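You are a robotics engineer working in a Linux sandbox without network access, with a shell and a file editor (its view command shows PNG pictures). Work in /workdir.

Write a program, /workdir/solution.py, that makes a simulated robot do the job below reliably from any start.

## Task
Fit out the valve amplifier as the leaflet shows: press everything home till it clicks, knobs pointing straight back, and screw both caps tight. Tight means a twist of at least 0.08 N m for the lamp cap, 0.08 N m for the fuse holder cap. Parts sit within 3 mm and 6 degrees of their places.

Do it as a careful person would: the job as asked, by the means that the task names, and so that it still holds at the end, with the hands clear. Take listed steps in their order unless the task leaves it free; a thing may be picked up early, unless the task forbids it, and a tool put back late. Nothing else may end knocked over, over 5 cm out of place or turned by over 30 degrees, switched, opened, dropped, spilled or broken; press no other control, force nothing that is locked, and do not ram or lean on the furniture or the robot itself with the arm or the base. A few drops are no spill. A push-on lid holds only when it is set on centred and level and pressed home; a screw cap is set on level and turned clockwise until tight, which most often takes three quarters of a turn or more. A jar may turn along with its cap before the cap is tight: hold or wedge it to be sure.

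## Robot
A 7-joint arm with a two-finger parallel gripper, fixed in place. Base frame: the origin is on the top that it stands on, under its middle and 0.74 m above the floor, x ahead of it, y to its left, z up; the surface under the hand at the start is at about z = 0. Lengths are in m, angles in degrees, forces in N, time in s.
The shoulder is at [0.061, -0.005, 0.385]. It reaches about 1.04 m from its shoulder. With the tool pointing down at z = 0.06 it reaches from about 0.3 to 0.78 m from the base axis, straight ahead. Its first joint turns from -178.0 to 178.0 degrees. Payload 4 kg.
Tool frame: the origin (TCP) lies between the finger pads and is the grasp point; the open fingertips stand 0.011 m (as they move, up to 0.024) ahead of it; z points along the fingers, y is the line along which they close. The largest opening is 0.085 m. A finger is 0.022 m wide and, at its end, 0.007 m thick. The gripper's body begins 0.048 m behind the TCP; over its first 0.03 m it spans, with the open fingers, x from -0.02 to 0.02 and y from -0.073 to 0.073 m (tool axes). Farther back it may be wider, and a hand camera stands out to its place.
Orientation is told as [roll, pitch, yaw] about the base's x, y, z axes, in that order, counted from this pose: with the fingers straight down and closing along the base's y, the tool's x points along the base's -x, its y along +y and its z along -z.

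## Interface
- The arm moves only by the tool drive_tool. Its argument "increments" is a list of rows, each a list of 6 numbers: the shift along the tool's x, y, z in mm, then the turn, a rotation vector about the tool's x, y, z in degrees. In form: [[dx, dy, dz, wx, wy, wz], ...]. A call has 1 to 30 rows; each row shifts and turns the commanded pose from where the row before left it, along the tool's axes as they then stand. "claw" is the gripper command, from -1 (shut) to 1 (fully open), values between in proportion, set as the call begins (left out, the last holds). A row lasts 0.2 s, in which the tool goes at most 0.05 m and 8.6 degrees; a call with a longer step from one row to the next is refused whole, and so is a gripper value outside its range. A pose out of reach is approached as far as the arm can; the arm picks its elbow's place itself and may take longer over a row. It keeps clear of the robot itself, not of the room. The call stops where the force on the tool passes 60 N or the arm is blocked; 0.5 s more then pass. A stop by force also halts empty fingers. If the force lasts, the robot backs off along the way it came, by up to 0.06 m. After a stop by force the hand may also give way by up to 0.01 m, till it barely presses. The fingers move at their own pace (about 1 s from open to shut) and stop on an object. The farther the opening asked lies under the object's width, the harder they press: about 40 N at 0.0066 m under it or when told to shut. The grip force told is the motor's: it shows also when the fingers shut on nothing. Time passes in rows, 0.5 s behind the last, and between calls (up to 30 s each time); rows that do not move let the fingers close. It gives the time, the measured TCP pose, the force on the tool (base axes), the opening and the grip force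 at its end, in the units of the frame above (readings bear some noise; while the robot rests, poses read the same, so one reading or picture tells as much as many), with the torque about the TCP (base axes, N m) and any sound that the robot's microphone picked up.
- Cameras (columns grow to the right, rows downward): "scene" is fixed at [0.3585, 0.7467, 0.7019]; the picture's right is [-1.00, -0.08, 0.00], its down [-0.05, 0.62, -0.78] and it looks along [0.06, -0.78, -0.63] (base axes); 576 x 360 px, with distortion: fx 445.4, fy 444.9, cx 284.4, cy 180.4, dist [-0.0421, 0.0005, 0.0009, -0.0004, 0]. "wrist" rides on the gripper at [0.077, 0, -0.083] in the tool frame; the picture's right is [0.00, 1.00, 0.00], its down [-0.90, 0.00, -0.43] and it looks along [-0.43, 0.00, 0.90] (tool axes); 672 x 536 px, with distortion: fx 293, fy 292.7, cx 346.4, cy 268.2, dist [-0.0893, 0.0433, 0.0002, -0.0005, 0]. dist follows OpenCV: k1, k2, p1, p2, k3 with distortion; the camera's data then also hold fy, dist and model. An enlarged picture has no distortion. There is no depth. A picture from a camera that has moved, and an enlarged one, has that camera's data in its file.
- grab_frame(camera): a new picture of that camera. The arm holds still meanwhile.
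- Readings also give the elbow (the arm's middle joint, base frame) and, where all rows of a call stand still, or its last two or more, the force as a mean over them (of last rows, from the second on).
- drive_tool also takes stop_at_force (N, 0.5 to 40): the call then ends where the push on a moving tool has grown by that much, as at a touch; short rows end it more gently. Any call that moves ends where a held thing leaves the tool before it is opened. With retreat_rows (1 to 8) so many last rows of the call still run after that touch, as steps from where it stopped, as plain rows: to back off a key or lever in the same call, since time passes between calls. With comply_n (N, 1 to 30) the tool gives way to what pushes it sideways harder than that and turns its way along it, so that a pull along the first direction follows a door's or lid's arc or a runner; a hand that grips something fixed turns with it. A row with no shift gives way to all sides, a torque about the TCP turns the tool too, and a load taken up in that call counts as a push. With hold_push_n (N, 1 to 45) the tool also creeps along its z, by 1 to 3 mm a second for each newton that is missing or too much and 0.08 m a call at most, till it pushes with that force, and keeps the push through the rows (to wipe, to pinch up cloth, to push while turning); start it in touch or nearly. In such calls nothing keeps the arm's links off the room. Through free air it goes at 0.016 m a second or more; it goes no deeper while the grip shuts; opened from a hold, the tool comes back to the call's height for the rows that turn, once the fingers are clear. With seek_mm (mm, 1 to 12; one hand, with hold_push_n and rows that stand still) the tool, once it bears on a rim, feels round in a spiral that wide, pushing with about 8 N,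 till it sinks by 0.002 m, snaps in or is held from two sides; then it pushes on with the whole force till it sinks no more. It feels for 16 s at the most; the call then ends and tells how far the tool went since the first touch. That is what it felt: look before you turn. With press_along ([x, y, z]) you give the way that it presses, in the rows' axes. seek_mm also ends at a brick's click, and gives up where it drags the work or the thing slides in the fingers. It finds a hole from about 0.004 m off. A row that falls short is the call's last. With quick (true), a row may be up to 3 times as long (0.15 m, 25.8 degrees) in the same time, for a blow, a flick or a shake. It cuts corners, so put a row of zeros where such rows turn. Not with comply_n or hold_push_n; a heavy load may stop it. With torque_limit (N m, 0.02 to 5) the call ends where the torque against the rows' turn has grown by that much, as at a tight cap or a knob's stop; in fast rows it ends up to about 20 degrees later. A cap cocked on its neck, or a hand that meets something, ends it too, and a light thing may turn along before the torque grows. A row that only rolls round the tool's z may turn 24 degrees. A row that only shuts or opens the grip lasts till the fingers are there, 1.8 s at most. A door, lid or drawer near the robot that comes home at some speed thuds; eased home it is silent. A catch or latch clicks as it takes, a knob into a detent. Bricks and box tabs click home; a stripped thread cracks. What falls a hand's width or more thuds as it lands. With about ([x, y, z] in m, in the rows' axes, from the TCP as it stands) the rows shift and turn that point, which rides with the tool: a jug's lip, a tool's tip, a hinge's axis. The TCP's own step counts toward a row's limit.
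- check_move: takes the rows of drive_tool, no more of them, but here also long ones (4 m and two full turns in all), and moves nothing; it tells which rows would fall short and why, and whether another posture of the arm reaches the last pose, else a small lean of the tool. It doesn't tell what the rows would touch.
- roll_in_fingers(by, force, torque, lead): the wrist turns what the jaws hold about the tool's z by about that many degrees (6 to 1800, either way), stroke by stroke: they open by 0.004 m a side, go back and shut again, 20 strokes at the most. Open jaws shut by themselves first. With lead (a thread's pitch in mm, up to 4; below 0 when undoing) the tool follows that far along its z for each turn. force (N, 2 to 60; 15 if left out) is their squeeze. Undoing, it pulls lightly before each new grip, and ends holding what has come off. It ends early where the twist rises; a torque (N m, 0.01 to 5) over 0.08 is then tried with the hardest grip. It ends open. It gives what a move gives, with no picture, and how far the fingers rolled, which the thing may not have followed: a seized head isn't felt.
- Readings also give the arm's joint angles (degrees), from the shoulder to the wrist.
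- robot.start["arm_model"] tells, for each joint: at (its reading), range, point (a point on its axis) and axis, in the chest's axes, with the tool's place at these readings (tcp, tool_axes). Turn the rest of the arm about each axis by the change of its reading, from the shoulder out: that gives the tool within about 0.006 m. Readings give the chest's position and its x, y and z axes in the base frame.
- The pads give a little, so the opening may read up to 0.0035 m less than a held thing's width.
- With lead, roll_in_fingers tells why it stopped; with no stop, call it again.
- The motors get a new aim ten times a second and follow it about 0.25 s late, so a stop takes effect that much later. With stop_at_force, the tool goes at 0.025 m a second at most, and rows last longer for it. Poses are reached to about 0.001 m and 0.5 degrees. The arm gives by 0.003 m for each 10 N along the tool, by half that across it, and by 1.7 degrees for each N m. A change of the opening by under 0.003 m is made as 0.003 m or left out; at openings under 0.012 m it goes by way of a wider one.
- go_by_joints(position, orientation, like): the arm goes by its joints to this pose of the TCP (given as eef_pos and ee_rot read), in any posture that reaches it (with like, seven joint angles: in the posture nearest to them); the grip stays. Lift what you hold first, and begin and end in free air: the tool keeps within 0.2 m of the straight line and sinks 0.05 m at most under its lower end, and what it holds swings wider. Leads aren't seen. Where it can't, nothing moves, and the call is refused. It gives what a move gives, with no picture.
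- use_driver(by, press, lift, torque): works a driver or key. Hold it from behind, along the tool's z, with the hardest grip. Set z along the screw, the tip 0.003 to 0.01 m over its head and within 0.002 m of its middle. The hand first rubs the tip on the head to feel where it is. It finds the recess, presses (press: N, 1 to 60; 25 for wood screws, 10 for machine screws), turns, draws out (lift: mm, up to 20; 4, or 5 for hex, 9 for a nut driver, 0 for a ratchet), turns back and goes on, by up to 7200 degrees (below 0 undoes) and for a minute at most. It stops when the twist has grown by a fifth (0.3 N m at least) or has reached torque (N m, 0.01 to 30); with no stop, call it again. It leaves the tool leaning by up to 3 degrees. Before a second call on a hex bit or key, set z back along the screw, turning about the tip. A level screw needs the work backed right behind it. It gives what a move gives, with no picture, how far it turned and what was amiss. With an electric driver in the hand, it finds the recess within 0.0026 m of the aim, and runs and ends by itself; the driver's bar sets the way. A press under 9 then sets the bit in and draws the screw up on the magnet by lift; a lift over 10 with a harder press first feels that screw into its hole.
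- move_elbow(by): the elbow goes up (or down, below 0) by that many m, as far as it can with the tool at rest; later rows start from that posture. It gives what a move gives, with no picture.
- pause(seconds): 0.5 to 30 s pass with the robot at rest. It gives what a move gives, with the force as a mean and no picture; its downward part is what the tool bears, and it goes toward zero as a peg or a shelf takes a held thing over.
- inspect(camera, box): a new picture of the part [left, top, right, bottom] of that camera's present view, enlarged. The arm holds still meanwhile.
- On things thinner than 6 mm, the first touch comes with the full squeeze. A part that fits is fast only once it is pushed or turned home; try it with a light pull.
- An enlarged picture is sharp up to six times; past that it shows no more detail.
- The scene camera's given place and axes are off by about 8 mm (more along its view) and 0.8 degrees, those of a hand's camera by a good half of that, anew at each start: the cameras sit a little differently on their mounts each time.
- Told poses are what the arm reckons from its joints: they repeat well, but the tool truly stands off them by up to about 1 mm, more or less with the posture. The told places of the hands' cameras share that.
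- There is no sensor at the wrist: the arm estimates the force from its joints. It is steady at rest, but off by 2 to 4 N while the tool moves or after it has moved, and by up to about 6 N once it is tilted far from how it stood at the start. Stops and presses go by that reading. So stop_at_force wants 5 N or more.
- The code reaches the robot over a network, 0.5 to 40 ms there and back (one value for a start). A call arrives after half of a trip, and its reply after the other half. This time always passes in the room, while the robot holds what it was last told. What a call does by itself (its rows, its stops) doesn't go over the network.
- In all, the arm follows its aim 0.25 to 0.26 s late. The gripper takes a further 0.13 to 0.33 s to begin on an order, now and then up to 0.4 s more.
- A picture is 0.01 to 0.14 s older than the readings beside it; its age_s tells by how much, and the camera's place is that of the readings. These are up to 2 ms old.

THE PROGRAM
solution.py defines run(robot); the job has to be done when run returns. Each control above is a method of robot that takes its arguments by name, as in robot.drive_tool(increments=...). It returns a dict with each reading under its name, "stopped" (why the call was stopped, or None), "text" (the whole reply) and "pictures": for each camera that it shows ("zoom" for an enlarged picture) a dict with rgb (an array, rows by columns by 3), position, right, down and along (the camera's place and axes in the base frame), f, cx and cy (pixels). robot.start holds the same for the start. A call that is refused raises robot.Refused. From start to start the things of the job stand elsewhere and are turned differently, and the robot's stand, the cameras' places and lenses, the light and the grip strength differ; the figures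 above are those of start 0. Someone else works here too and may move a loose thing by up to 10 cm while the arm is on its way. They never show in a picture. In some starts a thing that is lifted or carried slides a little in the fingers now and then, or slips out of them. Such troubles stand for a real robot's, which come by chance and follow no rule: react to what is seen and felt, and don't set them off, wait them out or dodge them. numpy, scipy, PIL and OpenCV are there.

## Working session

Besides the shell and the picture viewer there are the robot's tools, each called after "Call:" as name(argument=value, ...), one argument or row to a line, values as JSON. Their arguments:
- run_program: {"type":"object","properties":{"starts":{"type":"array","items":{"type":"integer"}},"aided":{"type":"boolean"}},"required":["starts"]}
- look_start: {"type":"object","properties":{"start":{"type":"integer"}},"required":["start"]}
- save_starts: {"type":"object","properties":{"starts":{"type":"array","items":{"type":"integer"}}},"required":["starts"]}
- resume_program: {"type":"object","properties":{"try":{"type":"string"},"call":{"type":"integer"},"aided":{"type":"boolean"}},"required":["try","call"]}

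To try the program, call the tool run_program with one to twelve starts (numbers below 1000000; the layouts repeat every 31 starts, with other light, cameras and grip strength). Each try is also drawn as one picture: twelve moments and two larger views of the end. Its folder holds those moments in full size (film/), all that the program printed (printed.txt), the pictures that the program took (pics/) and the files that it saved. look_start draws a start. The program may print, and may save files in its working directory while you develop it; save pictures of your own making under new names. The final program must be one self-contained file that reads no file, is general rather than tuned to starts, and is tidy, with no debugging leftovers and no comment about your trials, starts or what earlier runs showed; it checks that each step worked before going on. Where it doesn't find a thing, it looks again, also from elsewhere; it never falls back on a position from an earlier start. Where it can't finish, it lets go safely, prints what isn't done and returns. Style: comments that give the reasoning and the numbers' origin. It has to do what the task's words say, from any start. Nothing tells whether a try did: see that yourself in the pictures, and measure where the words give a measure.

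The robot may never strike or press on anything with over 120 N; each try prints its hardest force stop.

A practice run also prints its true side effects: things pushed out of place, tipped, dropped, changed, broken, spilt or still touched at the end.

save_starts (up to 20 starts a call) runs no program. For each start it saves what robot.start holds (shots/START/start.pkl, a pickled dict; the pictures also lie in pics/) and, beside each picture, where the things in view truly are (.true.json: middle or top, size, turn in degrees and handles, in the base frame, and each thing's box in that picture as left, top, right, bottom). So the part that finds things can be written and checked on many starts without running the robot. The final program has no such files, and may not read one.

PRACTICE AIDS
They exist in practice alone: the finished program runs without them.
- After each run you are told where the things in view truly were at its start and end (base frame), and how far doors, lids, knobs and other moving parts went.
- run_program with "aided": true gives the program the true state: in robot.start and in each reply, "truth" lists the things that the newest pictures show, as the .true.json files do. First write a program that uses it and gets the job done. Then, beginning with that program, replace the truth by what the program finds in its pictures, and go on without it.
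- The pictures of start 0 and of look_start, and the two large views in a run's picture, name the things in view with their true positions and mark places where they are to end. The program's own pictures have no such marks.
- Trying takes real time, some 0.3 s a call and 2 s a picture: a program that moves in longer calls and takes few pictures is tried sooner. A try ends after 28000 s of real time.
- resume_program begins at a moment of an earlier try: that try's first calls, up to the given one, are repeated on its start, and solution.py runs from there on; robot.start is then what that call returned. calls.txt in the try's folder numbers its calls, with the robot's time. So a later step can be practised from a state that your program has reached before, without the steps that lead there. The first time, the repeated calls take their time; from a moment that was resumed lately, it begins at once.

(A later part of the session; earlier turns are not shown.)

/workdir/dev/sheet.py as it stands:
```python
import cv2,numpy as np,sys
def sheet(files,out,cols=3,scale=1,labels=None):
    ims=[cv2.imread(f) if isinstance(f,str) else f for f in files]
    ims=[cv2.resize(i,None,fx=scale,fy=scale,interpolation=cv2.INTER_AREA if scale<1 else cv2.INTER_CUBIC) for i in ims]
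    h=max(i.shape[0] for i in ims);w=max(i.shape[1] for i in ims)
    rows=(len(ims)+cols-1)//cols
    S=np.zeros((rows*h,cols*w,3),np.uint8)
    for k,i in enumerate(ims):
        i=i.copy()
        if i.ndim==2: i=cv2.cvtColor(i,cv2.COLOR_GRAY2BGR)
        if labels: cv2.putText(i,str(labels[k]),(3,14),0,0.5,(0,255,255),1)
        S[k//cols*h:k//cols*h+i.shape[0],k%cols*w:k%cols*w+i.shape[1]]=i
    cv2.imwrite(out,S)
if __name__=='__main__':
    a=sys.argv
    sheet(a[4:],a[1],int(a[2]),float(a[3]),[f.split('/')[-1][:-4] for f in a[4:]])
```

```bash
cd /workdir; cat src/80_*
```

```text
# --------------------------------------------------------------------------------------
# Handling parts
# --------------------------------------------------------------------------------------

TOUCH, DRAGGING = 7.0, 6.0  # N; the force reading wanders by up to 4 N while the arm moves
# Parts slide in the fingers from about 35 N on, so harder pushes are made on their tops.
PUSHES_IN_HAND, PUSHES_ON_TOP = (16, 26), (20, 32, 45)
THREAD_PITCH, THREAD_ANGLE = 0.75 * MM, 1040  # both caps get tight just short of three turns
TIGHT = 0.1  # N m in three strokes running: the task's 0.08, and half the error of one reading


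class Handler:
    """Takes parts, puts them down, presses them home and turns them."""

    def __init__(self, surveyor, planner):
        self.surveyor, self.planner = surveyor, planner
        self.mover, self.arm, self.bench = surveyor.mover, surveyor.arm, surveyor.bench
        self.width = 0.0  # of the part in the hand

    def opening(self, tool, width, part):
        """The widest opening, up to 6 mm a side, that brings the fingers no nearer to other things."""
        widths = width + 2 * np.arange(LEAST_MARGIN, 6.1 * MM, MM)
        tools = tool.shifted(np.zeros((len(widths), 3)))
        gaps = hand_gaps(self.bench.solids(part) + self.bench.clutter, tools, widths, 3 * MM, -np.inf)
        return widths[gaps > gaps[0] - 0.3 * MM].max()

    @staticmethod
    def stand_off(tool, part):
        """From a grip, the way to where the fingers are well over the part; in the pads' plane."""
        closing = tool.rot[:, 1]
        way = unit(UP - closing[2] * closing)
        top = part.pose.place(part.kind.hull)[:, 2].max()
        return way * max(0.04, top + 0.022 - tool.place([0, 0, tip_reach(0)])[2]) / way[2]

    def approach(self, tool, way):
        """Goes to `way` off a pose of the tool, which counts as failed if the arm can't get there."""
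        try:
            self.mover.travel(tool.shifted(way))
        except Trouble:
            self.planner.failed.append(tool)
            raise

    def feel_to(self, tool, way):
        """Comes along `way` to a pose that should be free, ready to stop at a touch."""
        arm = self.arm
        for short, step in ((12, 5), (5, 4), (0, 3)):  # each leg makes up the last one's error
            pose = tool.shifted(short * MM * unit(way))
            if arm.glide(pose, step * MM, stop_at_force=TOUCH) and norm(arm.tool.pos - pose.pos) > 2.5 * MM:
                arm.glide(tool.shifted(way), 0.01)
                self.planner.failed.append(tool)
                raise Trouble("the fingers met something", tool.pos)

    def sound(self, tool, part):
        """A slim part that lies there leaves the fingertips no room for the 1 mm that heights are
        off, so they feel for what it lies on. Corrects the part's height and the hand's."""
        arm, bench, hand = self.arm, self.bench, self.mover.balls()
        drops = np.arange(0, 4.6, 0.1) * MM
        gap = drops[clearance(bench.slabs(), tool.shifted(-np.outer(drops, UP)), hand) < 0].min(initial=1)
        if gap == 1 or clearance(bench.solids(part), tool.shifted(-UP * gap)[None], hand)[0] < -0.2 * MM:
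            return
        arm.glide(tool.shifted(-UP * (gap + 4 * MM)), 1.5 * MM, stop_at_force=TOUCH)
        error = np.clip(arm.tool.pos[2] + gap - tool.pos[2], -2.5 * MM, 2.5 * MM)
        resting = bench.lay_down(part.kind, part.middle, bearing(part.pose.axis))
        rise = Part(part.kind, resting).middle[2] + error - part.middle[2]
        part.pose = part.pose.shifted(UP * rise)
        # A little deeper than planned is surer, but the tips reach out by 0.4 mm as they shut.
        arm.settle(tool.shifted(UP * max(rise - MM, error - gap + 0.4 * MM)))

    def grip(self, tool, width, part):
        """Shuts the fingers on a part, and checks by their opening that they hold it."""
        opening = self.arm.width
        self.arm.open_to(width - 13 * MM)  # the full squeeze, but they cannot snap shut on losing it
        if not -3.5 * MM < self.arm.width - width < 2.5 * MM:  # the pads give by up to 3.5 mm
            self.arm.open_to(opening)
            self.arm.glide(self.arm.tool.shifted(self.stand_off(tool, part)), 0.01)
            self.planner.failed.append(tool)
            raise Trouble(f"the fingers did not get hold of the {part.kind.name}", part.middle)

    def hover(self, transfer, opening):
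        """Goes over a part and checks its place. Gives the tool's pose on it, and the way out."""
        part, before = transfer.part, transfer.part.pose
        tool = before @ transfer.grip
        way = self.stand_off(tool, part)
        self.arm.open_to(opening)
        self.approach(tool, way)
        self.surveyor.glance(part, rise=0.15, lean=0.3, swing=3)
        if norm(part.pose.pos - before.pos) > 3 * MM:
            raise Trouble(f"the {part.kind.name} has shifted")
        if not self.arm.is_at(tool.shifted(way)):
            self.approach(tool, way)
        tool = tool.turned(least_turn(before.axis, part.pose.axis), before.pos)
        return tool.shifted(part.pose.pos - before.pos), way

    def drag(self, transfer):
        """The fingertips grip better than the bench does, so the part goes along with them."""
        arm, part = self.arm, transfer.part
        tool, way = self.hover(transfer, transfer.width)
        self.feel_to(tool.shifted(UP * MM), way)
        arm.push_down(DRAGGING, rest=6)
        rows = straight_way(arm.tool, arm.tool.shifted(transfer.drag), 0.004)
        arm.push_down(DRAGGING, list(rows), stop_at_force=15)
        arm.glide(arm.tool.shifted(way), 0.01)
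        part.pose = part.pose.shifted(transfer.drag)
        self.planner.failed.append(tool)  # in case that it has stayed behind
        self.surveyor.glance(part, shift=3, swing=10)

    def pick(self, transfer):
        arm, part = self.arm, transfer.part
        tool, way = self.hover(transfer, self.opening(part.pose @ transfer.grip, transfer.width, part))
        self.feel_to(tool, way)
        if part.lying:
            self.sound(tool, part)
        self.grip(tool, transfer.width, part)
        self.bench.parts.remove(part)
        self.mover.load, self.width = self.centred(Part(part.kind, arm.tool.inverse() @ part.pose)), transfer.width
        arm.glide(arm.tool.shifted(UP * 0.02), 0.005)
        self.check_held()

    @staticmethod
    def centred(load):
        """The pads draw a part to their middle, and square to them."""
        along = abs(load.pose.axis[1]) > 0.7
        square = load.pose.axis * ([0, 1, 0] if along else [1, 0, 1])
        load.pose = load.pose.turned(least_turn(load.pose.axis, square), load.middle)
        load.pose = load.pose.shifted(-Y * load.middle[1])
        return load

    def check_held(self):
        if self.arm.width < self.width - 4 * MM:
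            raise Dropped("the part slipped out of the fingers", self.arm.tool.pos)

    def measure_held(self):
        """Looks at how the part now sits in the fingers."""
        arm, load = self.arm, self.mover.load
        self.check_held()
        if abs(load.pose.axis[1]) > 0.7:  # held by its ends, which the pads hide
            return
        picture = arm.close_up(arm.tool.place(load.middle), 0.012 + load.kind.length / 2 * MM, 0.5 * MM)
        height = load.pose.local(UP * (tip_reach(self.width) - 5 * MM))[2]
        sighting = fit_held(picture, load, np.clip(height, 0, load.kind.length * MM), self.bench.things())
        part = sighting.part if sighting.sure else self.held()
        self.surveyor.read_pointer(part, [picture])
        load.pose = arm.tool.inverse() @ part.pose

    def aim(self, tool, goal):
        """The pose nearest to this one of the tool that has the held part right at the goal."""
        load = self.mover.load
        if goal.keyed:
            return goal.pose @ load.pose.inverse()
        tool = tool.turned(least_turn((tool @ load.pose).axis, goal.pose.axis), tool.pos)
        return tool.shifted(goal.pose.pos - (tool @ load.pose).pos)

    def held(self):
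        return Part(self.mover.load.kind, self.arm.tool @ self.mover.load.pose)

    def put(self, goals):
        """Brings the held part to the best of the goals, lets go of it there, and gives it."""
        arm = self.arm
        goal, tool = self.planner.placing(self.mover.load, self.width, goals)
        clicks = arm.clicks
        if goal.seat:
            self.insert(goal, tool)
        else:
            self.set_down(goal, tool)
        part = self.held()
        if goal.seat:  # it drops in as far as it goes by itself, or stays where it was pushed
            part.clicked = arm.clicks > clicks
            foot = (part.pose.pos[2] - self.bench.level) / MM
            height = goal.seat.home if part.clicked else np.clip(foot + 1, goal.seat.home, goal.seat.snug)
            upright = part.pose.turned(least_turn(part.pose.axis, UP), part.pose.pos)
            part.pose = Pose(self.bench.place(goal.seat, height).pos, upright.rot)
            part.seat = goal.seat if goal.seat.fixture is CHASSIS else None
        self.release(part)
        return part

    def put_down_here(self):
        """As a last resort, lowers the held part onto whatever is below it."""
        arm = self.arm
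        arm.glide(arm.tool.shifted(UP * (self.bench.level - arm.tool.pos[2])), 0.005, stop_at_force=TOUCH)
        self.release(self.held())

    def release(self, part):
        arm, tool = self.arm, self.arm.tool
        arm.open_to(self.opening(tool, self.width, None))
        self.mover.load = None
        self.bench.parts.append(part)
        arm.glide(tool.shifted(self.stand_off(tool, part)), 0.01)
        if part.kind is KNOB or not part.clicked:  # a click tells more than a picture does
            self.surveyor.glance(part, shift=1.5, rise=1 if part.seat else 0.15, lean=2, swing=6)

    def set_down(self, goal, tool):
        arm = self.arm
        self.approach(tool, UP * 0.025)
        self.measure_held()
        tool = self.aim(tool, goal)
        if not arm.glide(tool.shifted(UP * 5 * MM), 0.005, stop_at_force=TOUCH):
            arm.glide(tool.shifted(-UP * 5 * MM), 0.002, stop_at_force=TOUCH)
        if arm.tool.pos[2] > tool.pos[2] + 5 * MM:
            raise Trouble("something is in the way", goal.pose.pos)

    def refit(self, fixture):
        """Checks a fixture's place from close by, for it is loose. Gives the change in its pose."""
        bench, old, held = self.bench, self.bench.poses[fixture], self.held()
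        picture = self.arm.picture()
        pose, support = fit_fixture([picture], fixture, old, bench.part_solids() + held.kind.solids(held.pose), 1.5)
        if support < 0.75 * FIXTURE_SEEN:
            raise Trouble(f"the {fixture.name} is not where it was", self.arm.tool.pos)
        bench.move(fixture, pose)
        return pose @ old.inverse()

    def insert(self, goal, tool):
        """Lowers the held part into or onto a seat, and pushes it home if it has a click."""
        arm, seat = self.arm, goal.seat
        depth, slim = (goal.pose.pos[2] - self.bench.level) / MM, seat.kind in SLIM

        def aimed(height):
            return self.aim(tool, goal).shifted(UP * (height - depth) * MM)

        def foot():
            return (self.held().pose.pos[2] - self.bench.level) / MM

        def is_in():
            aside = norm((self.held().pose.pos - goal.pose.pos)[:2]) / MM
            needed = seat.mouth - seat.kind.length / 6 if slim else min(seat.snug + 2, seat.mouth - 1)
            return (foot() < needed and aside < 4.5
                    and angle_between(self.held().pose.axis, UP) < 12)

        self.approach(tool, UP * (seat.mouth + 14 - depth) * MM)
        self.measure_held()
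        if seat.fixture is CHASSIS:
            goal = Goal(self.refit(CHASSIS) @ goal.pose, seat=seat)
        # Feeling for the hole would swivel a slim part in the fingers. That is rather set down anew,
        # each time shifted along the pads, the one way in which its place is unsure.
        along_pads = unit(np.cross(tool.rot[:, 1], UP))
        for shift in (0, 0, 1.7, -1.7, 3.4, -3.4) if slim else (0, 0, 0):
            for over in (8, 3):
                arm.glide(aimed(seat.mouth + over).shifted(shift * MM * along_pads), 0.004)
            down = aimed(max(depth, seat.snug) - 0.5).shifted(shift * MM * along_pads)
            arm.glide(down, 0.003, stop_at_force=TOUCH)
            if not is_in() and not slim:
                arm.push_down(10, rest=2, seek_mm=3)
            if is_in() and slim:  # the hand also sinks if the part gives way in the fingers
                self.measure_held()
            if is_in():
                break
            arm.glide(arm.tool.shifted(UP * (seat.mouth + 12 - foot()) * MM), 0.005)
            self.measure_held()
        else:
            raise Trouble(f"the {seat.kind.name} does not go in")
        if goal.keyed:
            self.true_pointer(seat)
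        if depth < seat.snug - 0.1:
            self.push_till_click(PUSHES_IN_HAND, lambda: foot() < seat.home - 2)

    def true_pointer(self, seat):
        """A knob that has clicked home no longer turns, so it is trued while loose on its shaft."""
        arm, snug = self.arm, self.bench.place(seat, seat.snug)
        for _ in range(3):
            picture = arm.close_up(snug.place([0, 0, 0.01]), 0.02, 0.5 * MM)
            seen = along_pointer(picture, fit_part([picture], KNOB, snug, [], shift=0.7, rise=1, lean=1.5).part.pose)
            error = wrap(snug.yaw - seen.yaw) if seen else 0.0
            if abs(error) < 1.2:
                break
            arm.glide(arm.tool.turned(about(UP, np.clip(error, -15, 15)), snug.pos))
        self.mover.load.pose = arm.tool.inverse() @ snug

    def push_till_click(self, forces, too_deep):
        arm, clicks = self.arm, self.arm.clicks
        for force in forces:
            arm.push_down(force, rest=4)
            if arm.clicks > clicks or too_deep():
                break
        arm.push_down(3, rest=3)  # the arm is springy: ease off before letting go
        return arm.clicks > clicks

    def press_on_top(self, part):
        """Presses a seated part home with the shut fingertips."""
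        arm = self.arm
        tilt, spin = grid([0, 8, -8, 15, -15, 22, -22, 30, -30, 37, -37], SPINS)
        # On a flat top, a leaning fingertip bears with its lower edge; that goes over the middle.
        aside = 9 * MM * np.sign(tilt) * (part.kind.radii[-1] > 5)
        tools = (Pose(part.top, about(UP, spin) @ POINTING_DOWN @ about(Y, tilt))
                 @ Pose(np.outer(aside, X) - UP * tip_reach(0)))
        cost = self.planner.rate(tools, 0.0, part) + 4 * tilt_cost(tilt)
        if not np.isfinite(cost.min()):
            raise Trouble(f"the fingers cannot reach the top of the {part.kind.name}")
        tool = tools[cost.argmin()]
        arm.open_to(0)
        self.approach(tool, UP * 0.03)
        self.feel_to(tool.shifted(UP * 4 * MM), UP * 0.026)
        sunk = tool.pos[2] - (part.seat.snug - part.seat.home + 3) * MM
        arm.glide(tool.shifted(-UP * 4 * MM), 0.002, stop_at_force=TOUCH)
        part.clicked = self.push_till_click(PUSHES_ON_TOP, lambda: arm.tool.pos[2] < sunk)
        arm.glide(tool.shifted(UP * 0.045), 0.01)

    def screw_tight(self, part):
        """Screws a cap on, stroke by stroke, till the fingers slip on it.

        The tool leans where it must, so each stroke swings it about the cap's axis. The torque
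        reading is off by 0.1 N m or so after a move, but steady at rest, so the twist on the cap is
        what it loses when the fingers open. Slipping pads give 0.2 to 0.4 N m."""
        arm, axis = self.arm, self.bench.place(part.seat, 0).pos
        start, width, sweep = self.planner.stroke(part, 105)
        way = self.stand_off(start, part)
        opening = min(self.opening(start.turned(about(UP, -sweep * share), axis), width, part)
                      for share in (0, 0.5, 1))
        arm.open_to(opening)
        self.approach(start, way)
        self.feel_to(start, way)
        twists = []

        def swung(tool, first, last):
            angles = np.linspace(first, last, int(np.ceil(abs(last - first) / 7)) + 1)[1:]
            return [tool.turned(about(UP, -angle), axis) for angle in angles]

        def torque():
            return arm.reading["ft_torque"][2] + np.cross(arm.tool.pos - axis, arm.reading["ft_force"])[2]

        for turned in np.arange(0, 2 * THREAD_ANGLE, sweep):
            self.grip(start, width, part)
            if turned:
                arm.follow(swung(start, 0, sweep))
            else:  # pressed down at first, so that the thread takes
                arm.push_down(6, swung(arm.tool, 0, sweep))
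                arm.push_down(2, rest=2)
            gripping = torque()
            arm.open_to(opening)
            if turned + sweep / 2 > THREAD_ANGLE:  # any earlier, a twist is a chance reading
                twists.append(gripping - torque())
            else:
                start = start.shifted(-UP * THREAD_PITCH * sweep / 360)
            if tight := len(twists) > 2 and min(twists[-3:]) > TIGHT:
                break
            arm.follow(swung(start, sweep, 0))
            arm.settle(start, 0.6 * MM)
        arm.glide(arm.tool.shifted(way), 0.01)
        return tight
```

```bash
cd /workdir; cat dev/k1.py; cat dev/rn.py; cat dev/dev.py; grep -n "" runs/028_start37/ev.txt | sed -n 1,80p | cut -c1-220
```

```text
from rn import *
from p2 import tdesc
R=Run('26:16'); seat=SEATS[5]
for name in ('p0273','p0493','p0533'):
    b=R.bench(name); pl=Planner(b); part=b.loose(KNOB)[0]
    if part.lying: part.pose=b.lay_down(KNOB,part.middle,bearing(part.pose.axis))
    for k in range(6):
        t=time.time(); T=pl.next_transfer(seat,20) or pl.next_transfer(seat,40); print(name,tdesc(T),'gripw %.1f'%(T.width*1e3),'t%.0f'%(time.time()-t))
        if not T.goals: T.part.pose=T.part.pose.shifted(T.drag); continue
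        b.parts.remove(part); g,tool=pl.placing(Part(KNOB,T.grip.inverse()),T.width,T.goals); b.parts.append(part); part.pose=g.pose
        if g.seat is seat: break
        pl.detours+=1
from sol import *
import pickle,glob,json,os,time,sys
from sheet import sheet
KINDS={k.name:k for k in SEARCH_ORDER}
def rundir(r): return glob.glob('/workdir/runs/%03d_start%s/'%(int(r.split(':')[0]),r.split(':')[1] if ':' in r else '*'))[0]
class Run:
    def __init__(s,r):
        s.d=rundir(r); f=s.d+'end.pkl'
        if not os.path.exists(f): f=sorted(glob.glob(s.d+'[spt][0-9]*.pkl'),key=lambda x:x[-8:])[-1]
        s.st=pickle.load(open(f,'rb')); s.cal=Calibration(Pose(*s.st['err']),s.st['plate'])
        files=sorted([f for f in glob.glob(s.d+'pics/*.png') if not os.path.basename(f).startswith('000')],key=lambda f:int(os.path.basename(f).split('_')[0]))
        calls=[int(l.split()[0]) for l in open(s.d+'calls.txt') if l.split()[-1] in('inspect','grab_frame')]
        mine=[int(l.split()[0]) for l in open(s.d+'log.txt') if l.split()[-1] in('inspect','grab_frame')]
        s.files=dict(zip(mine,files[len(files)-len(mine):] if len(files)>len(mine) else files))
    def pic(s,n,margin=3*MM):
        d=json.load(open(s.files[n][:-3]+'json')); d['rgb']=cv2.imread(s.files[n])[...,::-1]
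        return Picture(d,s.cal,s.st['widths'].get(n,0.085),margin)
    def bench(s,name='end'):
        st=pickle.load(open(s.d+name+'.pkl','rb')); b=Bench(); b.level=st['level']; b.bare=st['bare']; b.leaflet=Pose(*st['leaflet']) if st.get('leaflet') else None
        b.poses={f:Pose(*st['poses'][f.name]) for f in (CHASSIS,TRAY,RACK) if f.name in st['poses']}
        b.parts=[Part(KINDS[n],Pose(*p),None if k is None else SEATS[k]) for n,p,k in st['parts']]
        for mid,lv,aside in st['clutter']:
            c=Clutter.__new__(Clutter); c.plan=Plan(mid,0.26,2*MM); c.level=lv; c.aside=aside; b.clutter.append(c)
        b.st=st; return b
def bgr(P): return P.rgb[...,::-1].copy()
def dots(im,P,pts,col=(0,0,255),r=10):
    for u,v in P.project(pts): cv2.circle(im,(int(u*16),int(v*16)),r,col,-1,cv2.LINE_AA,4)
    return im
def draw(im,P,part,col=(0,0,255)):
    pts,_=part_edges(part.kind,[])(P,part.pose); return dots(im,P,part.pose.place(pts),col,14)
if __name__=='__main__':
    # rn.py cols scale run:start n n n run:start n n ...
    ims=[];lab=[]
    for a in sys.argv[3:]:
        if ':' in a: R=Run(a); name=a
        else:
            n=max([k for k in R.files if k<=int(a)] or [min(R.files)]); ims.append(R.files[n]); lab.append('%s #%d'%(name,n))
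    sheet(ims,'/workdir/view/a.png',int(sys.argv[1]),float(sys.argv[2]),lab)


# ---------------- development wrapper ----------------
import pickle, time, sys, traceback
TN={'knob':'amplifier knob','fuse':'mains fuse','bulb':'pilot bulb','shield':'valve shield','rectifier':'rectifier valve'}
class Spy:
    def __init__(s, robot):
        s.r=robot; s.start=robot.start; s.Refused=robot.Refused; s.n=0; s.f=open('log.txt','w'); s.e=open('ev.txt','w'); s.last=robot.start; s.truth=[]; s.widths={}; s.truths={}
    def ev(s,*a):
        print(s.n,'t%.0f'%s.last['time'],*a,file=s.e,flush=True); print('   #',*a,file=s.f,flush=True)
    def __getattr__(s,name):
        def call(**k):
            s.n+=1
            try: r=getattr(s.r,name)(**k)
            except s.Refused as e:
                print(s.n,name,'REFUSED',e,file=s.f); raise
            if name in('grab_frame','inspect'):
                s.truth=r.get('truth',[]); s.widths[s.n]=s.last['width']; s.truths[s.n]=s.truth; print(s.n,name,file=s.f)
            elif 'eef_pos' in r:
                s.last=r
                kk={a:(b if a!='increments' else len(b)) for a,b in k.items() if a not in('like','position','orientation','press_along')}
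                kk=' '.join('%s=%s'%(a[:5],round(b,2)) for a,b in kk.items())
                print(s.n,name[:5],kk,'t',r['time'],np.round(np.array(r['eef_pos'])*1e3,1).tolist(),np.round(r['ee_rot']).astype(int).tolist(),'F',r['ft_force'],'Tz',r['ft_torque'][2],'w',round(r['width']*1e3,1),round(r['gripper_force']),'q',[round(x) for x in r['joint angles']],r.get('heard') or '',(r['stopped'] or '')[:70],file=s.f,flush=True)
                if r.get('heard') and 'snap' not in str(r['heard']): s.ev('HEARD',r['heard'])
                if r['stopped'] and 'as was asked' not in r['stopped']: s.ev('STOP',r['stopped'][:110])
            return r
        return call
def mm(v): return '(%s)'%' '.join('%.1f'%x for x in np.asarray(v)*1e3)
def pdesc(p): return '%s %s %s'%(p.kind.name,'(%d %d %d)'%tuple(p.middle*1e3),'up%.0f'%angle_between(p.pose.axis,UP) if p.upright else 'LY%.0f/%.0f'%(bearing(p.pose.axis),angle_between(p.pose.axis,UP)))
def terr(R,p):
    T=[t for t in R.truth if t['name']==TN.get(p.kind.name,p.kind.name)]
    if not T: return ''
    t=min(T,key=lambda t:norm(t['centre']-p.middle)); d=p.middle-t['centre']
    return 'T%s/%s'%(mm(d),t['tilt']) if norm(d)<0.03 else ''
def snap(job,name):
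    b=job.bench; pk=lambda P:(np.array(P.pos),np.array(P.rot)); c=job.arm.calibration
    pickle.dump(dict(parts=[(p.kind.name,pk(p.pose),SEATS.index(p.seat) if p.seat else None) for p in b.parts],poses={f.name:pk(p) for f,p in b.poses.items()},
      clutter=[(c_.plan.middle,c_.level,c_.aside) for c_ in b.clutter],level=b.level,bare=b.bare,leaflet=b.leaflet and pk(b.leaflet),err=pk(c.mount_error),plate=c.plate_rgb,widths=job.arm.robot.widths,truths=job.arm.robot.truths if name=='end' else {},
      load=(job.mover.load.kind.name,pk(job.mover.load.pose)) if job.mover.load else None,tool=pk(job.arm.tool),failed=[pk(p) for p in job.planner.failed]),open(name+'.pkl','wb'))
def hook(owner,name,after=None,before=None):
    f=getattr(owner,name) if not isinstance(owner,dict) else owner[name]
    def g(*a,**k):
        c=before(*a,**k) if before else None
        r=f(*a,**k)
        if after: after(r,c,*a,**k)
        return r
    if isinstance(owner,dict): owner[name]=g
    else: setattr(owner,name,g)
def run(robot):
    R=Spy(robot); job=Job(R); G=globals(); last={}; ev=R.ev; cpu=time.process_time(); troubles=[]
    def keep(key): return lambda r,c,*a,**k: last.__setitem__(key,r)
    for n in('fit_part','fit_either_way','fit_held','fit_fixture','along_pointer'): hook(G,n,keep(n))
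    sc=lambda s:'%d/%d'%(s.edges*100,s.tints*100)
    hook(G,'calibrate',lambda r,c,*a:ev('calib',mm(r[0].pos),rotvec_of(r[0].rot).round(2),'chassis',mm(r[1].pos),'%.1f s%.2f'%(r[1].yaw,r[2])))
    hook(Surveyor,'study',lambda r,c,s,p,side:ev('study',mm(p[:2]),'missing',{k.name:n for k,n in s.missing().items()}))
    hook(Surveyor,'locate',lambda r,c,s,f,*a:r and ev('located',f.name,mm(s.bench.poses[f].pos),'%.1f'%s.bench.poses[f].yaw))
    hook(Surveyor,'examine',lambda r,c,s,p:ev('examine',pdesc(last['fit_either_way'].part),sc(last['fit_either_way']),'ok' if last['fit_either_way'].sure else 'NO',terr(R,last['fit_either_way'].part)))
    hook(Surveyor,'search',lambda r,c,*a,**k:snap(job,'s%04d'%R.n))
    hook(Surveyor,'confirm',lambda r,c,s,p,P,**k:(len(P)==1 or not r or 'shift' in k) and ev(' glance%s'%(len(P) if len(P)>1 else ''),p.kind.name,sc(last['fit_part']),'d',mm(last['fit_part'].part.pose.pos-c.pos),'a%.1f'%angle_between(c.axis,last['fit_part'].part.pose.axis),'z%.1f'%(p.pose.pos[2]*1e3),
         ('ptr %.1f%s'%(wrap(p.pose.yaw-job.bench.poses[CHASSIS].yaw-90),'' if last.get('along_pointer') else '?')) if p.kind is KNOB else '',terr(R,p),'' if r else 'FAIL'),lambda s,p,P,**k:p.pose)
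    def tdesc(T):
        if not T: return None
        tool=T.part.pose@T.grip
        if not T.goals: return '%s c%.1f DRAG %s tilt%.0f'%(pdesc(T.part),T.cost,mm(T.drag),angle_between(tool.axis,-UP))
        g=T.goals[0]
        return '%s c%.1f %sa%.0f h%.0f tilt%.0f -> %s'%(pdesc(T.part),T.cost,'END ' if abs(T.grip.rot[2,1])>.7 else '',angle_between(T.grip.axis,-UP),T.grip.place([0,0,tip_reach(T.width)])[2]*1e3,angle_between(tool.axis,-UP),'seat' if g.seat and g.seat.fixture is CHASSIS else 'stand' if g.pose.axis[2]>.7 else 'lay')
    def planned(r,c,*a,**k):
        ev('PLAN',tdesc(r),'cpu%.0f'%(time.process_time()-c))
        if not r or r.cost>6: snap(job,'p%04d'%R.n)
    for n in('next_transfer','clearing_transfer'): hook(Planner,n,planned,lambda *a,**k:time.process_time())
    hook(Planner,'stroke',lambda r,c,*a:ev(' stroke tilt%.0f sweep%.0f'%(angle_between(r[0].axis,-UP),r[2])))
    hook(Handler,'grip',lambda r,c,s,tool,w,p:p.seat or ev(' grip w%.1f/%.1f f%.0f'%(s.arm.width*1e3,w*1e3,s.arm.reading['gripper_force']),'off',mm(tool.local(s.arm.tool.pos))))
    hook(Handler,'sound',lambda r,c,s,tool,p:ev(' sound dz%.1f tool%.1f'%((p.middle[2]-c)*1e3,(s.arm.tool.pos[2]-tool.pos[2])*1e3)),lambda s,tool,p:p.middle[2])
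    def held(r,c,s,**k):
        if 'fit_held' not in last: return
        S=last.pop('fit_held'); d=(s.arm.tool@c).inverse()@S.part.pose
        ev(' held',sc(S),'d',mm(S.part.pose.pos-(s.arm.tool@c).pos),'a%.1f'%angle_between(d.axis,UP),('spin%.1f%s'%((c.inverse()@s.mover.load.pose).yaw,'' if last.get('along_pointer') else '?')) if S.part.kind is KNOB else '','TAKEN' if norm(c.pos-s.mover.load.pose.pos)>1e-5 else '',terr(R,S.part))
    hook(Handler,'measure_held',held,lambda s,**k:s.mover.load.pose)
    hook(Handler,'refit',lambda r,c,s,f:ev(' refit s%.2f'%last['fit_fixture'][1],mm((r@c).pos-c.pos),'%.2f'%r.yaw),lambda s,f:s.bench.poses[f])
    hook(Handler,'insert',lambda r,c,s,g,t:ev(' inserted foot',mm(s.held().pose.pos-s.bench.place(g.seat,0).pos),'clicks',s.arm.clicks-c),lambda s,*a:s.arm.clicks)
    hook(Handler,'press_on_top',lambda r,c,s,p:ev(' top press',p.clicked))
    hook(Handler,'true_pointer',lambda r,c,s,seat:ev(' trued by %.1f'%wrap(s.arm.tool.yaw-c),'left',last['along_pointer'] and round(wrap(last['along_pointer'].yaw-s.bench.place(seat,0).yaw),1)),lambda s,seat:s.arm.tool.yaw)
    hook(Mover,'cross_over',lambda r,c,s,g,q,f:r or ev(' NOCROSS',mm(g.pos),'tilt%.0f'%angle_between(g.axis,-UP),q.round(),s.arm.joints.round()))
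    hook(Handler,'screw_tight',lambda r,c,s,p:ev(' screwed',r))
    def rec(s,t,seat): ev('TROUBLE',t); troubles.append('%d:%s'%(R.n,str(t)[:40])); snap(job,'t%04d'%R.n)
    hook(Job,'recover',None,rec)
    hook(Job,'fill',None,lambda s,seat:ev('== seat',SEATS.index(seat),seat.kind.name))
    G['print']=lambda *a,**k:__import__('builtins').print(*a,**k) if 'file' in k else None
    try:
        try: experiment(job,R) if "experiment" in G else job.run()
        except (Trouble,Hopeless) as t: ev('GAVE UP',t)
        job.finish()
    except Exception: ev('EXC',traceback.format_exc()); sys.stdout.write(traceback.format_exc()[-400:])
    snap(job,'end'); del G['print']
    print('done',len(job.done),'t%.0f'%R.last['time'],'cpu%.0f'%(time.process_time()-cpu),'calls',R.n,'rss',__import__('resource').getrusage(0).ru_maxrss//1024,len(troubles),'troubles',' | '.join(troubles[:3]))
1:25 t40 calib (-1.7 3.4 -1.3) [-0.08  0.33 -0.44] chassis (287.6 262.7 -0.3) -91.5 s0.75
2:41 t60 located rack (271.1 572.6 -0.4) 90.0
3:41 t60 study (296.0 582.6) missing {'knob': 6, 'fuse': 1, 'bulb': 1, 'fuse cap': 1, 'lamp cap': 1, 'preamp valve': 1, 'shield': 3}
4:58 t82 located tray (280.6 -65.1 -0.3) -90.1
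5:58 t82 study (279.3 -57.2) missing {'bulb': 1, 'lamp cap': 1, 'preamp valve': 1, 'shield': 3}
6:70 t115 examine shield (360 -153 21) LY177/89 70/90 ok T(0.0 0.5 -0.2)/89
7:83 t145 examine shield (355 42 19) LY142/102 76/86 ok T(1.3 0.3 -0.5)/102
8:95 t168 examine shield (365 -19 21) LY-173/89 72/87 ok T(1.0 0.4 -0.6)/89
9:105 t191 examine preamp valve (191 541 10) LY-97/89 71/83 ok T(1.1 0.3 -0.8)/90
10:118 t223 examine lamp cap (209 19 18) LY141/90 63/73 ok 
11:134 t250 examine bulb (258 -186 4) LY-166/88 81/87 ok 
12:134 t250 == seat 0 knob
13:134 t250 PLAN knob (255 -133 16) up0 c0.5 a15 h7 tilt15 -> seat cpu0
14:139 t260  glance knob 81/64 d (0.2 -0.2 -0.0) a0.1 z7.5 ptr -53.7  
15:143 t266  grip w20.7/21.0 f40 off (-0.5 -0.4 0.4)
16:147 t275  held 89/49 d (-0.7 -0.3 -0.9) a2.6 spin1.7 TAKEN 
17:148 t275  refit s0.76 (0.1 0.2 -0.0) 0.03
18:152 t279  trued by 0.0 left 0.2
19:155 t283  inserted foot (-0.5 0.2 54.6) clicks 1
20:158 t285  glance knob 93/72 d (0.5 -0.2 -0.5) a1.3 z54.1 ptr -1.6 T(1.4 0.5 -0.9)/0 
21:158 t285 == seat 1 knob
22:158 t285 PLAN knob (255 -71 16) up0 c0.6 a15 h7 tilt15 -> seat cpu0
23:162 t292  glance knob 78/60 d (0.5 0.0 -0.0) a0.1 z7.4 ptr 31.4 T(1.2 -0.0 -0.6)/0 
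24:166 t297  grip w20.7/21.0 f39 off (-0.1 -0.4 0.6)
25:168 t301 LETGO knob (328.0 53.6 150.4)
26:169 t302 HEARD thud
27:170 t303 TROUBLE the part slipped out of the fingers
28:188 t323 study (334.2 118.2) missing {'knob': 1}
29:197 t337 examine knob (345 0 15) up1 65/78 ok T(0.7 0.3 -1.3)/0
30:197 t337 PLAN knob (298 -58 16) up0 c0.4 a8 h3 tilt8 -> seat cpu0
31:201 t343  glance knob 87/80 d (1.0 -1.0 -0.0) a0.1 z7.5 ptr -33.5 T(1.7 -0.4 -0.5)/0 
32:205 t348  grip w20.3/21.0 f40 off (0.1 -0.1 0.4)
33:209 t355  held 90/64 d (-0.8 -0.3 -0.8) a1.4 spin-0.3 TAKEN T(1.4 1.4 -1.2)/1
34:210 t355  refit s0.82 (-0.1 0.1 -0.0) 0.08
35:214 t365 STOP stopped in row 2: it sank and bears again, or is held from two sides; the commanded pose is now the measured o
36:215 t365  trued by 0.0 left -0.3
37:218 t369  inserted foot (-0.1 0.3 56.4) clicks 0
38:221 t372  glance knob 89/87 d (0.6 0.0 -0.4) a1.6 z55.5 ptr -0.5 T(1.5 0.7 -0.5)/0 
39:232 t392  top press True
40:233 t392  glance knob 77/86 d (0.0 0.5 -0.9) a0.1 z53.7 ptr -0.6 T(0.9 1.2 -1.3)/0 
41:233 t392 == seat 2 knob
42:233 t392 PLAN knob (298 -120 16) up0 c0.3 a8 h3 tilt8 -> seat cpu0
43:239 t405  glance knob 73/64 d (0.9 -1.2 -0.0) a0.1 z7.7 ptr 51.3 T(1.6 -0.6 -0.3)/0 
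44:243 t410  grip w20.7/21.0 f40 off (-0.4 -1.0 -0.2)
45:247 t419  held 81/63 d (-0.3 -0.3 0.1) a4.6 spin-0.1 TAKEN T(1.0 -0.2 -0.4)/0
46:248 t419  refit s0.75 (-0.4 0.2 0.0) -0.06
47:252 t422  trued by 0.0 left -0.0
48:255 t426  inserted foot (0.2 -0.1 54.5) clicks 1
49:258 t429  glance knob 88/48 d (-0.0 -0.4 -0.4) a1.5 z54.3 ptr 1.1 T(1.3 0.3 -0.7)/0 
50:258 t429 == seat 3 knob
51:258 t429 PLAN knob (255 -8 15) up2 c0.6 a15 h7 tilt17 -> seat cpu0
52:262 t435  glance knob 84/66 d (0.3 -0.4 -0.0) a0.1 z6.9 ptr -8.9 T(1.2 0.3 -1.1)/0 
53:266 t440  grip w20.3/21.0 f39 off (-0.1 -0.1 -0.5)
54:270 t445  held 92/57 d (-0.3 0.0 -0.5) a3.8 spin1.0 TAKEN T(0.7 0.4 -1.0)/1
55:271 t445  refit s0.77 (0.3 -0.3 -0.0) 0.03
56:275 t448  trued by 0.0 left 0.2
57:278 t452  inserted foot (-0.2 0.0 54.7) clicks 1
58:281 t456  glance knob 86/71 d (0.4 0.0 -0.6) a1.4 z54.0 ptr -1.4 T(1.8 0.7 -1.0)/0 
59:281 t456 == seat 4 knob
60:281 t456 PLAN knob (299 3 16) up2 c0.5 a15 h7 tilt17 -> seat cpu0
61:285 t461  glance knob 90/74 d (0.5 -0.4 -0.0) a0.0 z7.2 ptr 21.1 T(1.5 0.4 -0.8)/0 
62:289 t466  grip w20.3/21.0 f40 off (0.0 0.3 -0.6)
63:293 t470  held 93/58 d (-0.4 -0.5 -0.3) a0.1 spin-0.2 TAKEN T(1.2 0.9 -1.4)/2
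64:294 t470  refit s0.80 (-0.0 -0.2 -0.1) -0.00
65:298 t474  trued by 0.0 left -0.3
66:301 t478  inserted foot (-0.1 0.2 54.5) clicks 1
67:304 t481  glance knob 88/81 d (0.5 0.4 -0.7) a1.5 z53.9 ptr -0.1 T(1.8 0.8 -1.1)/0 
68:304 t481 == seat 5 knob
69:304 t481 PLAN knob (345 0 15) up1 c7.4 a15 h14 tilt14 -> stand cpu2
70:308 t489  glance knob 66/85 d (-0.2 -0.2 0.0) a0.0 z6.8 ptr 27.1 T(0.5 0.2 -1.2)/0 
71:312 t494  grip w20.3/20.0 f40 off (0.2 0.1 0.4)
72:316 t499  held 91/55 d (-0.5 0.2 -0.3) a1.9 spin-0.3 TAKEN T(0.7 0.1 -1.1)/1
73:321 t505  glance knob 87/76 d (0.3 -0.3 -0.0) a1.4 z-1.0 ptr 91.8 T(1.2 0.3 -1.0)/0 
74:321 t505 PLAN knob (451 -89 7) up1 c0.6 a8 h3 tilt7 -> seat cpu0
75:325 t510  glance knob 80/79 d (-0.7 0.2 -0.0) a0.1 z-1.0 ptr 91.9 T(0.6 0.5 -1.0)/0 
76:329 t515  grip w19.9/21.0 f40 off (0.1 -0.1 -0.4)
77:334 t524  held 89/79 d (-0.5 0.7 -1.5) a0.9 spin-0.8 TAKEN T(0.6 1.2 -2.3)/1
78:335 t524  refit s0.79 (-0.0 0.3 -0.0) 0.05
79:339 t528  trued by 0.0 left 0.0
80:342 t532  inserted foot (-0.2 0.3 52.6) clicks 1
```

```bash
cd /workdir; grep -n "seat 7" -A14 runs/028_start37/ev.txt | cut -c1-200; echo; grep -n "bulb" runs/023_start6/ev.txt | cut -c1-200; ls runs/028_start37/*.pkl | head -30; cat dev/g4.py
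```

```text
91:365 t562 == seat 7 bulb
92-365 t562 PLAN None cpu3
93-365 t562 PLAN None cpu0
94-365 t562 PLAN None cpu3
95-365 t562 TROUBLE the fingers cannot get at the bulb
96-383 t589 study (258.9 -186.6) missing {}
97-383 t589 PLAN None cpu2
98-383 t589 PLAN None cpu0
99-383 t589 PLAN None cpu3
100-383 t589 TROUBLE the fingers cannot get at the bulb
101-399 t611 study (259.0 -186.5) missing {}
102-399 t611 PLAN None cpu3
103-399 t611 PLAN None cpu0
104-399 t611 PLAN None cpu3
105-399 t611 TROUBLE the fingers cannot get at the bulb

4:65 t95 study (295.2 582.4) missing {'knob': 6, 'fuse': 1, 'bulb': 1, 'fuse cap': 1, 'lamp cap': 1, 'preamp valve': 1, 'shield': 3}
6:82 t117 study (281.4 -57.4) missing {'bulb': 1, 'lamp cap': 1, 'preamp valve': 1, 'shield': 3}
12:151 t276 examine bulb (260 -187 4) LY-165/88 36/29 NO 
13:163 t292 examine bulb (507 9 13) up0 14/31 NO 
14:181 t310 study (288.3 262.5) missing {'bulb': 1}
15:192 t331 examine bulb (375 168 127) up1 23/25 NO 
16:201 t346 examine bulb (310 485 33) up0 15/0 NO 
22:216 t378 study (33.0 18.1) missing {'bulb': 1}
25:227 t410 examine bulb (261 -187 5) LY-165/88 41/28 NO 
26:239 t431 examine bulb (272 -185 3) LY6/88 36/30 NO 
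27:257 t455 study (43.9 518.0) missing {'bulb': 1}
28:276 t480 study (531.8 -42.8) missing {'bulb': 1}
29:287 t503 examine bulb (276 -190 4) LY-28/87 22/24 NO 
30:303 t527 study (544.8 557.1) missing {'bulb': 1}
31:323 t554 study (276.4 -287.3) missing {'bulb': 1}
32:333 t569 examine bulb (260 -187 3) LY-166/87 41/30 NO 
33:344 t587 study (300.3 812.5) missing {'bulb': 1}
34:361 t613 examine bulb (212 700 13) up0 23/51 NO 
101:520 t834 == seat 7 bulb
102:537 t851 study (271.1 572.1) missing {'bulb': 1}
103:556 t885 study (282.0 -65.5) missing {'bulb': 1}
104:566 t904 examine bulb (260 -187 4) LY-166/88 42/28 NO 
105:577 t919 examine bulb (506 7 13) up0 13/41 NO 
106:588 t938 examine bulb (339 98 127) up1 21/21 NO 
107:605 t954 study (288.7 262.8) missing {'bulb': 1}
108:614 t969 examine bulb (378 269 121) up0 25/24 NO 
111:629 t1016 study (32.8 18.2) missing {'bulb': 1}
114:640 t1045 examine bulb (260 -187 4) LY-166/87 41/29 NO 
115:657 t1064 study (43.7 518.0) missing {'bulb': 1}
116:676 t1089 study (531.6 -42.7) missing {'bulb': 1}
117:691 t1111 study (544.7 557.1) missing {'bulb': 1}
118:709 t1135 study (276.2 -287.2) missing {'bulb': 1}
119:719 t1154 study (300.2 812.5) missing {'bulb': 1}
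120:736 t1184 examine bulb (311 707 13) up0 16/42 NO 
121:751 t1209 examine bulb (345 695 13) up0 19/46 NO 
122:768 t1225 study (271.1 572.2) missing {'bulb': 1}
123:785 t1248 study (282.0 -65.3) missing {'bulb': 1}
124:795 t1265 examine bulb (260 -187 4) LY-166/88 42/29 NO 
125:805 t1279 examine bulb (256 -188 13) LY-91/180 13/11 NO 
126:822 t1296 study (288.7 262.4) missing {'bulb': 1}
127:832 t1315 examine bulb (334 217 121) up0 16/16 NO 
128:848 t1340 examine bulb (484 383 13) up0 20/56 NO 
131:859 t1372 study (32.9 17.8) missing {'bulb': 1}
137:878 t1415 examine bulb (260 -187 4) LY-167/87 49/67 ok 
138:878 t1415 PLAN bulb (260 -187 4) LY-167/87 c14.7 a22 h16 tilt65 -> seat cpu3
139:884 t1434  glance bulb 70/60 d (-0.3 -0.4 -0.0) a0.7 z3.3   
141:906 t1460  glance4 bulb 21/30 d (0.8 1.8 0.1) a0.9 z3.3   FAIL
142:906 t1460 study (237.0 -193.3) missing {'bulb': 1}
143:917 t1476 examine bulb (259 -179 4) LY-169/88 45/54 NO 
144:934 t1496 study (270.8 572.0) missing {'bulb': 1}
145:950 t1517 study (282.0 -65.6) missing {'bulb': 1}
146:960 t1537 examine bulb (259 -179 4) LY-169/88 44/53 NO 
147:970 t1549 examine bulb (506 10 13) up0 13/41 NO 
148:979 t1564 examine bulb (333 103 127) up0 19/15 NO 
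149:995 t1581 study (288.3 262.4) missing {'bulb': 1}
150:1004 t1594 examine bulb (371 243 121) up0 18/38 NO 
151:1013 t1608 examine bulb (338 169 127) up0 15/23 NO 
154:1031 t1653 study (32.3 18.5) missing {'bulb': 1}
157:1050 t1687 study (43.7 518.3) missing {'bulb': 1}
158:1070 t1714 study (531.0 -42.9) missing {'bulb': 1}
159:1079 t1728 examine bulb (367 -303 13) up0 15/18 NO 
160:1093 t1750 study (544.7 556.9) missing {'bulb': 1}
161:1113 t1775 study (275.4 -287.2) missing {'bulb': 1}
162:1123 t1791 examine bulb (259 -179 3) LY-169/88 53/53 ok 
163:1123 t1791 PLAN bulb (259 -179 3) LY-169/88 c17.5 a105 h24 tilt17 -> lay cpu3
164:1128 t1805  glance bulb 92/87 d (-0.1 -0.4 -0.0) a0.7 z3.3   
168:1145 t1831  glance bulb 90/94 d (-0.4 -0.0 -0.5) a2.2 z4.0   
169:1145 t1831 PLAN bulb (119 -390 4) LY-89/86 c6.0 a45 h14 tilt41 -> seat cpu2
170:1149 t1839  glance bulb 91/71 d (0.4 -0.3 0.1) a0.2 z4.1   
180:1185 t1878  glance bulb 99/31 d (0.2 0.1 0.2) a0.3 z52.9   
runs/028_start37/end.pkl
runs/028_start37/p0304.pkl
runs/028_start37/p0365.pkl
runs/028_start37/p0383.pkl
runs/028_start37/p0399.pkl
runs/028_start37/p0415.pkl
runs/028_start37/p0431.pkl
runs/028_start37/p0447.pkl
runs/028_start37/p0464.pkl
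runs/028_start37/p0480.pkl
runs/028_start37/p0496.pkl
runs/028_start37/p0512.pkl
runs/028_start37/p0528.pkl
runs/028_start37/p0544.pkl
runs/028_start37/p0662.pkl
runs/028_start37/p0887.pkl
runs/028_start37/p0893.pkl
runs/028_start37/p0936.pkl
runs/028_start37/p1347.pkl
runs/028_start37/p1363.pkl
runs/028_start37/p1380.pkl
runs/028_start37/p1396.pkl
runs/028_start37/p1412.pkl
runs/028_start37/p1428.pkl
runs/028_start37/p1444.pkl
runs/028_start37/p1460.pkl
runs/028_start37/p1476.pkl
runs/028_start37/p1492.pkl
runs/028_start37/p1508.pkl
runs/028_start37/s0134.pkl
# rebuild clutter from recorded study pictures, and show it
from rn import *
import re
def studies(R):
    ev=open(R.d+'ev.txt').read()
    out=[]
    for m in re.finditer(r'^(\d+) \S+ study \((\S+) (\S+)\)',ev,re.M):
        n=int(m[1]); ns=[k for k in sorted(R.files) if k<=n][-8:]; out.append((np.array([float(m[2])*MM,float(m[3])*MM,0.015]),ns))
    return out
def rebuild(R,b,most=2):
    b.clutter=[]
    s=sorted(glob.glob(R.d+'s0*.pkl'))[0][-9:-4]; b0=R.bench(s)
    for mid,ns in studies(R)[:most]:
        b.clutter.append(Clutter(TintMap([R.pic(n) for n in ns],Plan(mid,0.26,2*MM),b0)))
    return b
if __name__=='__main__':
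    ims=[]
    for name in sys.argv[1:]:
        R=Run(name); b=rebuild(R,R.bench(sorted(glob.glob(R.d+'s0*.pkl'))[0][-9:-4]))
        xs,ys=np.meshgrid(np.arange(0.7,-0.15,-0.003),np.arange(1.0,-0.75,-0.003),indexing='ij'); h=0*xs
        for z in np.arange(0.005,0.15,0.01): h[distance_to(b.clutter,np.dstack([xs,ys,0*xs+z]))<0]=z
        im=cv2.applyColorMap((h/0.15*255).astype(np.uint8),cv2.COLORMAP_JET); im[h==0]=255
        im[distance_to(b.solids()[1:],np.dstack([xs,ys,0*xs+0.004]))<0]=(150,150,150); cv2.putText(im,name,(5,20),0,0.6,(0,0,0)); ims.append(im)
    cv2.imwrite('../view/b.png',np.vstack([np.hstack(ims[i:i+2]) for i in range(0,len(ims),2)]))
```

```bash
cd /workdir; python3 dev/rn.py 3 0.7 28:37 50 54 58 126 130 134; sed -n '/^class Clutter/,/^def /p' src/57*
```

```text
class Clutter:
    """A solid for whatever else lies about: the space that looks foreign from all sides, in three
    layers. That covers the cable case. The cloth is a heap besides, which the hand can throw over:
    in stereo it rises from 40 mm at its hem to 130 mm, at about 45 degrees."""
    LAYERS = ((1, 12 * MM), (3, 26 * MM), (5, 45 * MM))  # TintMap level, and top
    HEM, PEAK = 58 * MM, 140 * MM  # the heap's height 12 mm inside the hem, and its greatest
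    BEYOND = np.array([0, 0, 0, 0.2])  # how far each layer, and the heap, may go on past the plan

    def __init__(self, tint_map):
        self.plan, self.level, layers = tint_map.plan, tint_map.bench.level, []
        for level, _ in self.LAYERS:
            layers.append(tint_map.foreign(level, 9 * MM) * (layers[-1] if layers else 1))
        patches = cv2.connectedComponents(layers[-1])[1]
        cloth = np.bincount(patches.ravel(), tint_map.layer(3)[0][..., CLOTH].ravel() - 0.4) > 0
        heap = np.zeros_like(layers[-1])
        if cloth[1:].any():  # folds hide parts of it, hence the hull; the layers tell its hem better
            cv2.fillConvexPoly(heap, cv2.convexHull(cv2.findNonZero(layers[-1] * cloth[patches])), 1)
            heap = cv2.erode(cv2.dilate(heap, np.ones((9, 9))), np.ones((21, 21)))
        layers.append(heap)
        aside = [cv2.distanceTransform(1 - cells, cv2.DIST_L2, 5) - cv2.distanceTransform(cells, cv2.DIST_L2, 5)
                 for cells in layers]
        self.aside = np.minimum(np.dstack(aside) * np.float32(self.plan.cell), 0.3)

    def distance(self, points):
        index = self.plan.index(points)
        inside = np.clip(index, 0, self.plan.count - 1)
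        beyond = norm(index - inside)[..., None] * self.plan.cell - self.BEYOND
        *layers, hem = np.moveaxis(np.maximum(sample(self.aside, inside), np.where(beyond > 0, beyond, -1)), -1, 0)
        height = points[..., 2] - self.level
        heap = np.maximum(outside(hem, height - self.PEAK), (hem + height - self.HEM) / np.sqrt(2))
        return functools.reduce(np.minimum, [outside(aside, height - top)
                                             for aside, (_, top) in zip(layers, self.LAYERS)], heap)
```

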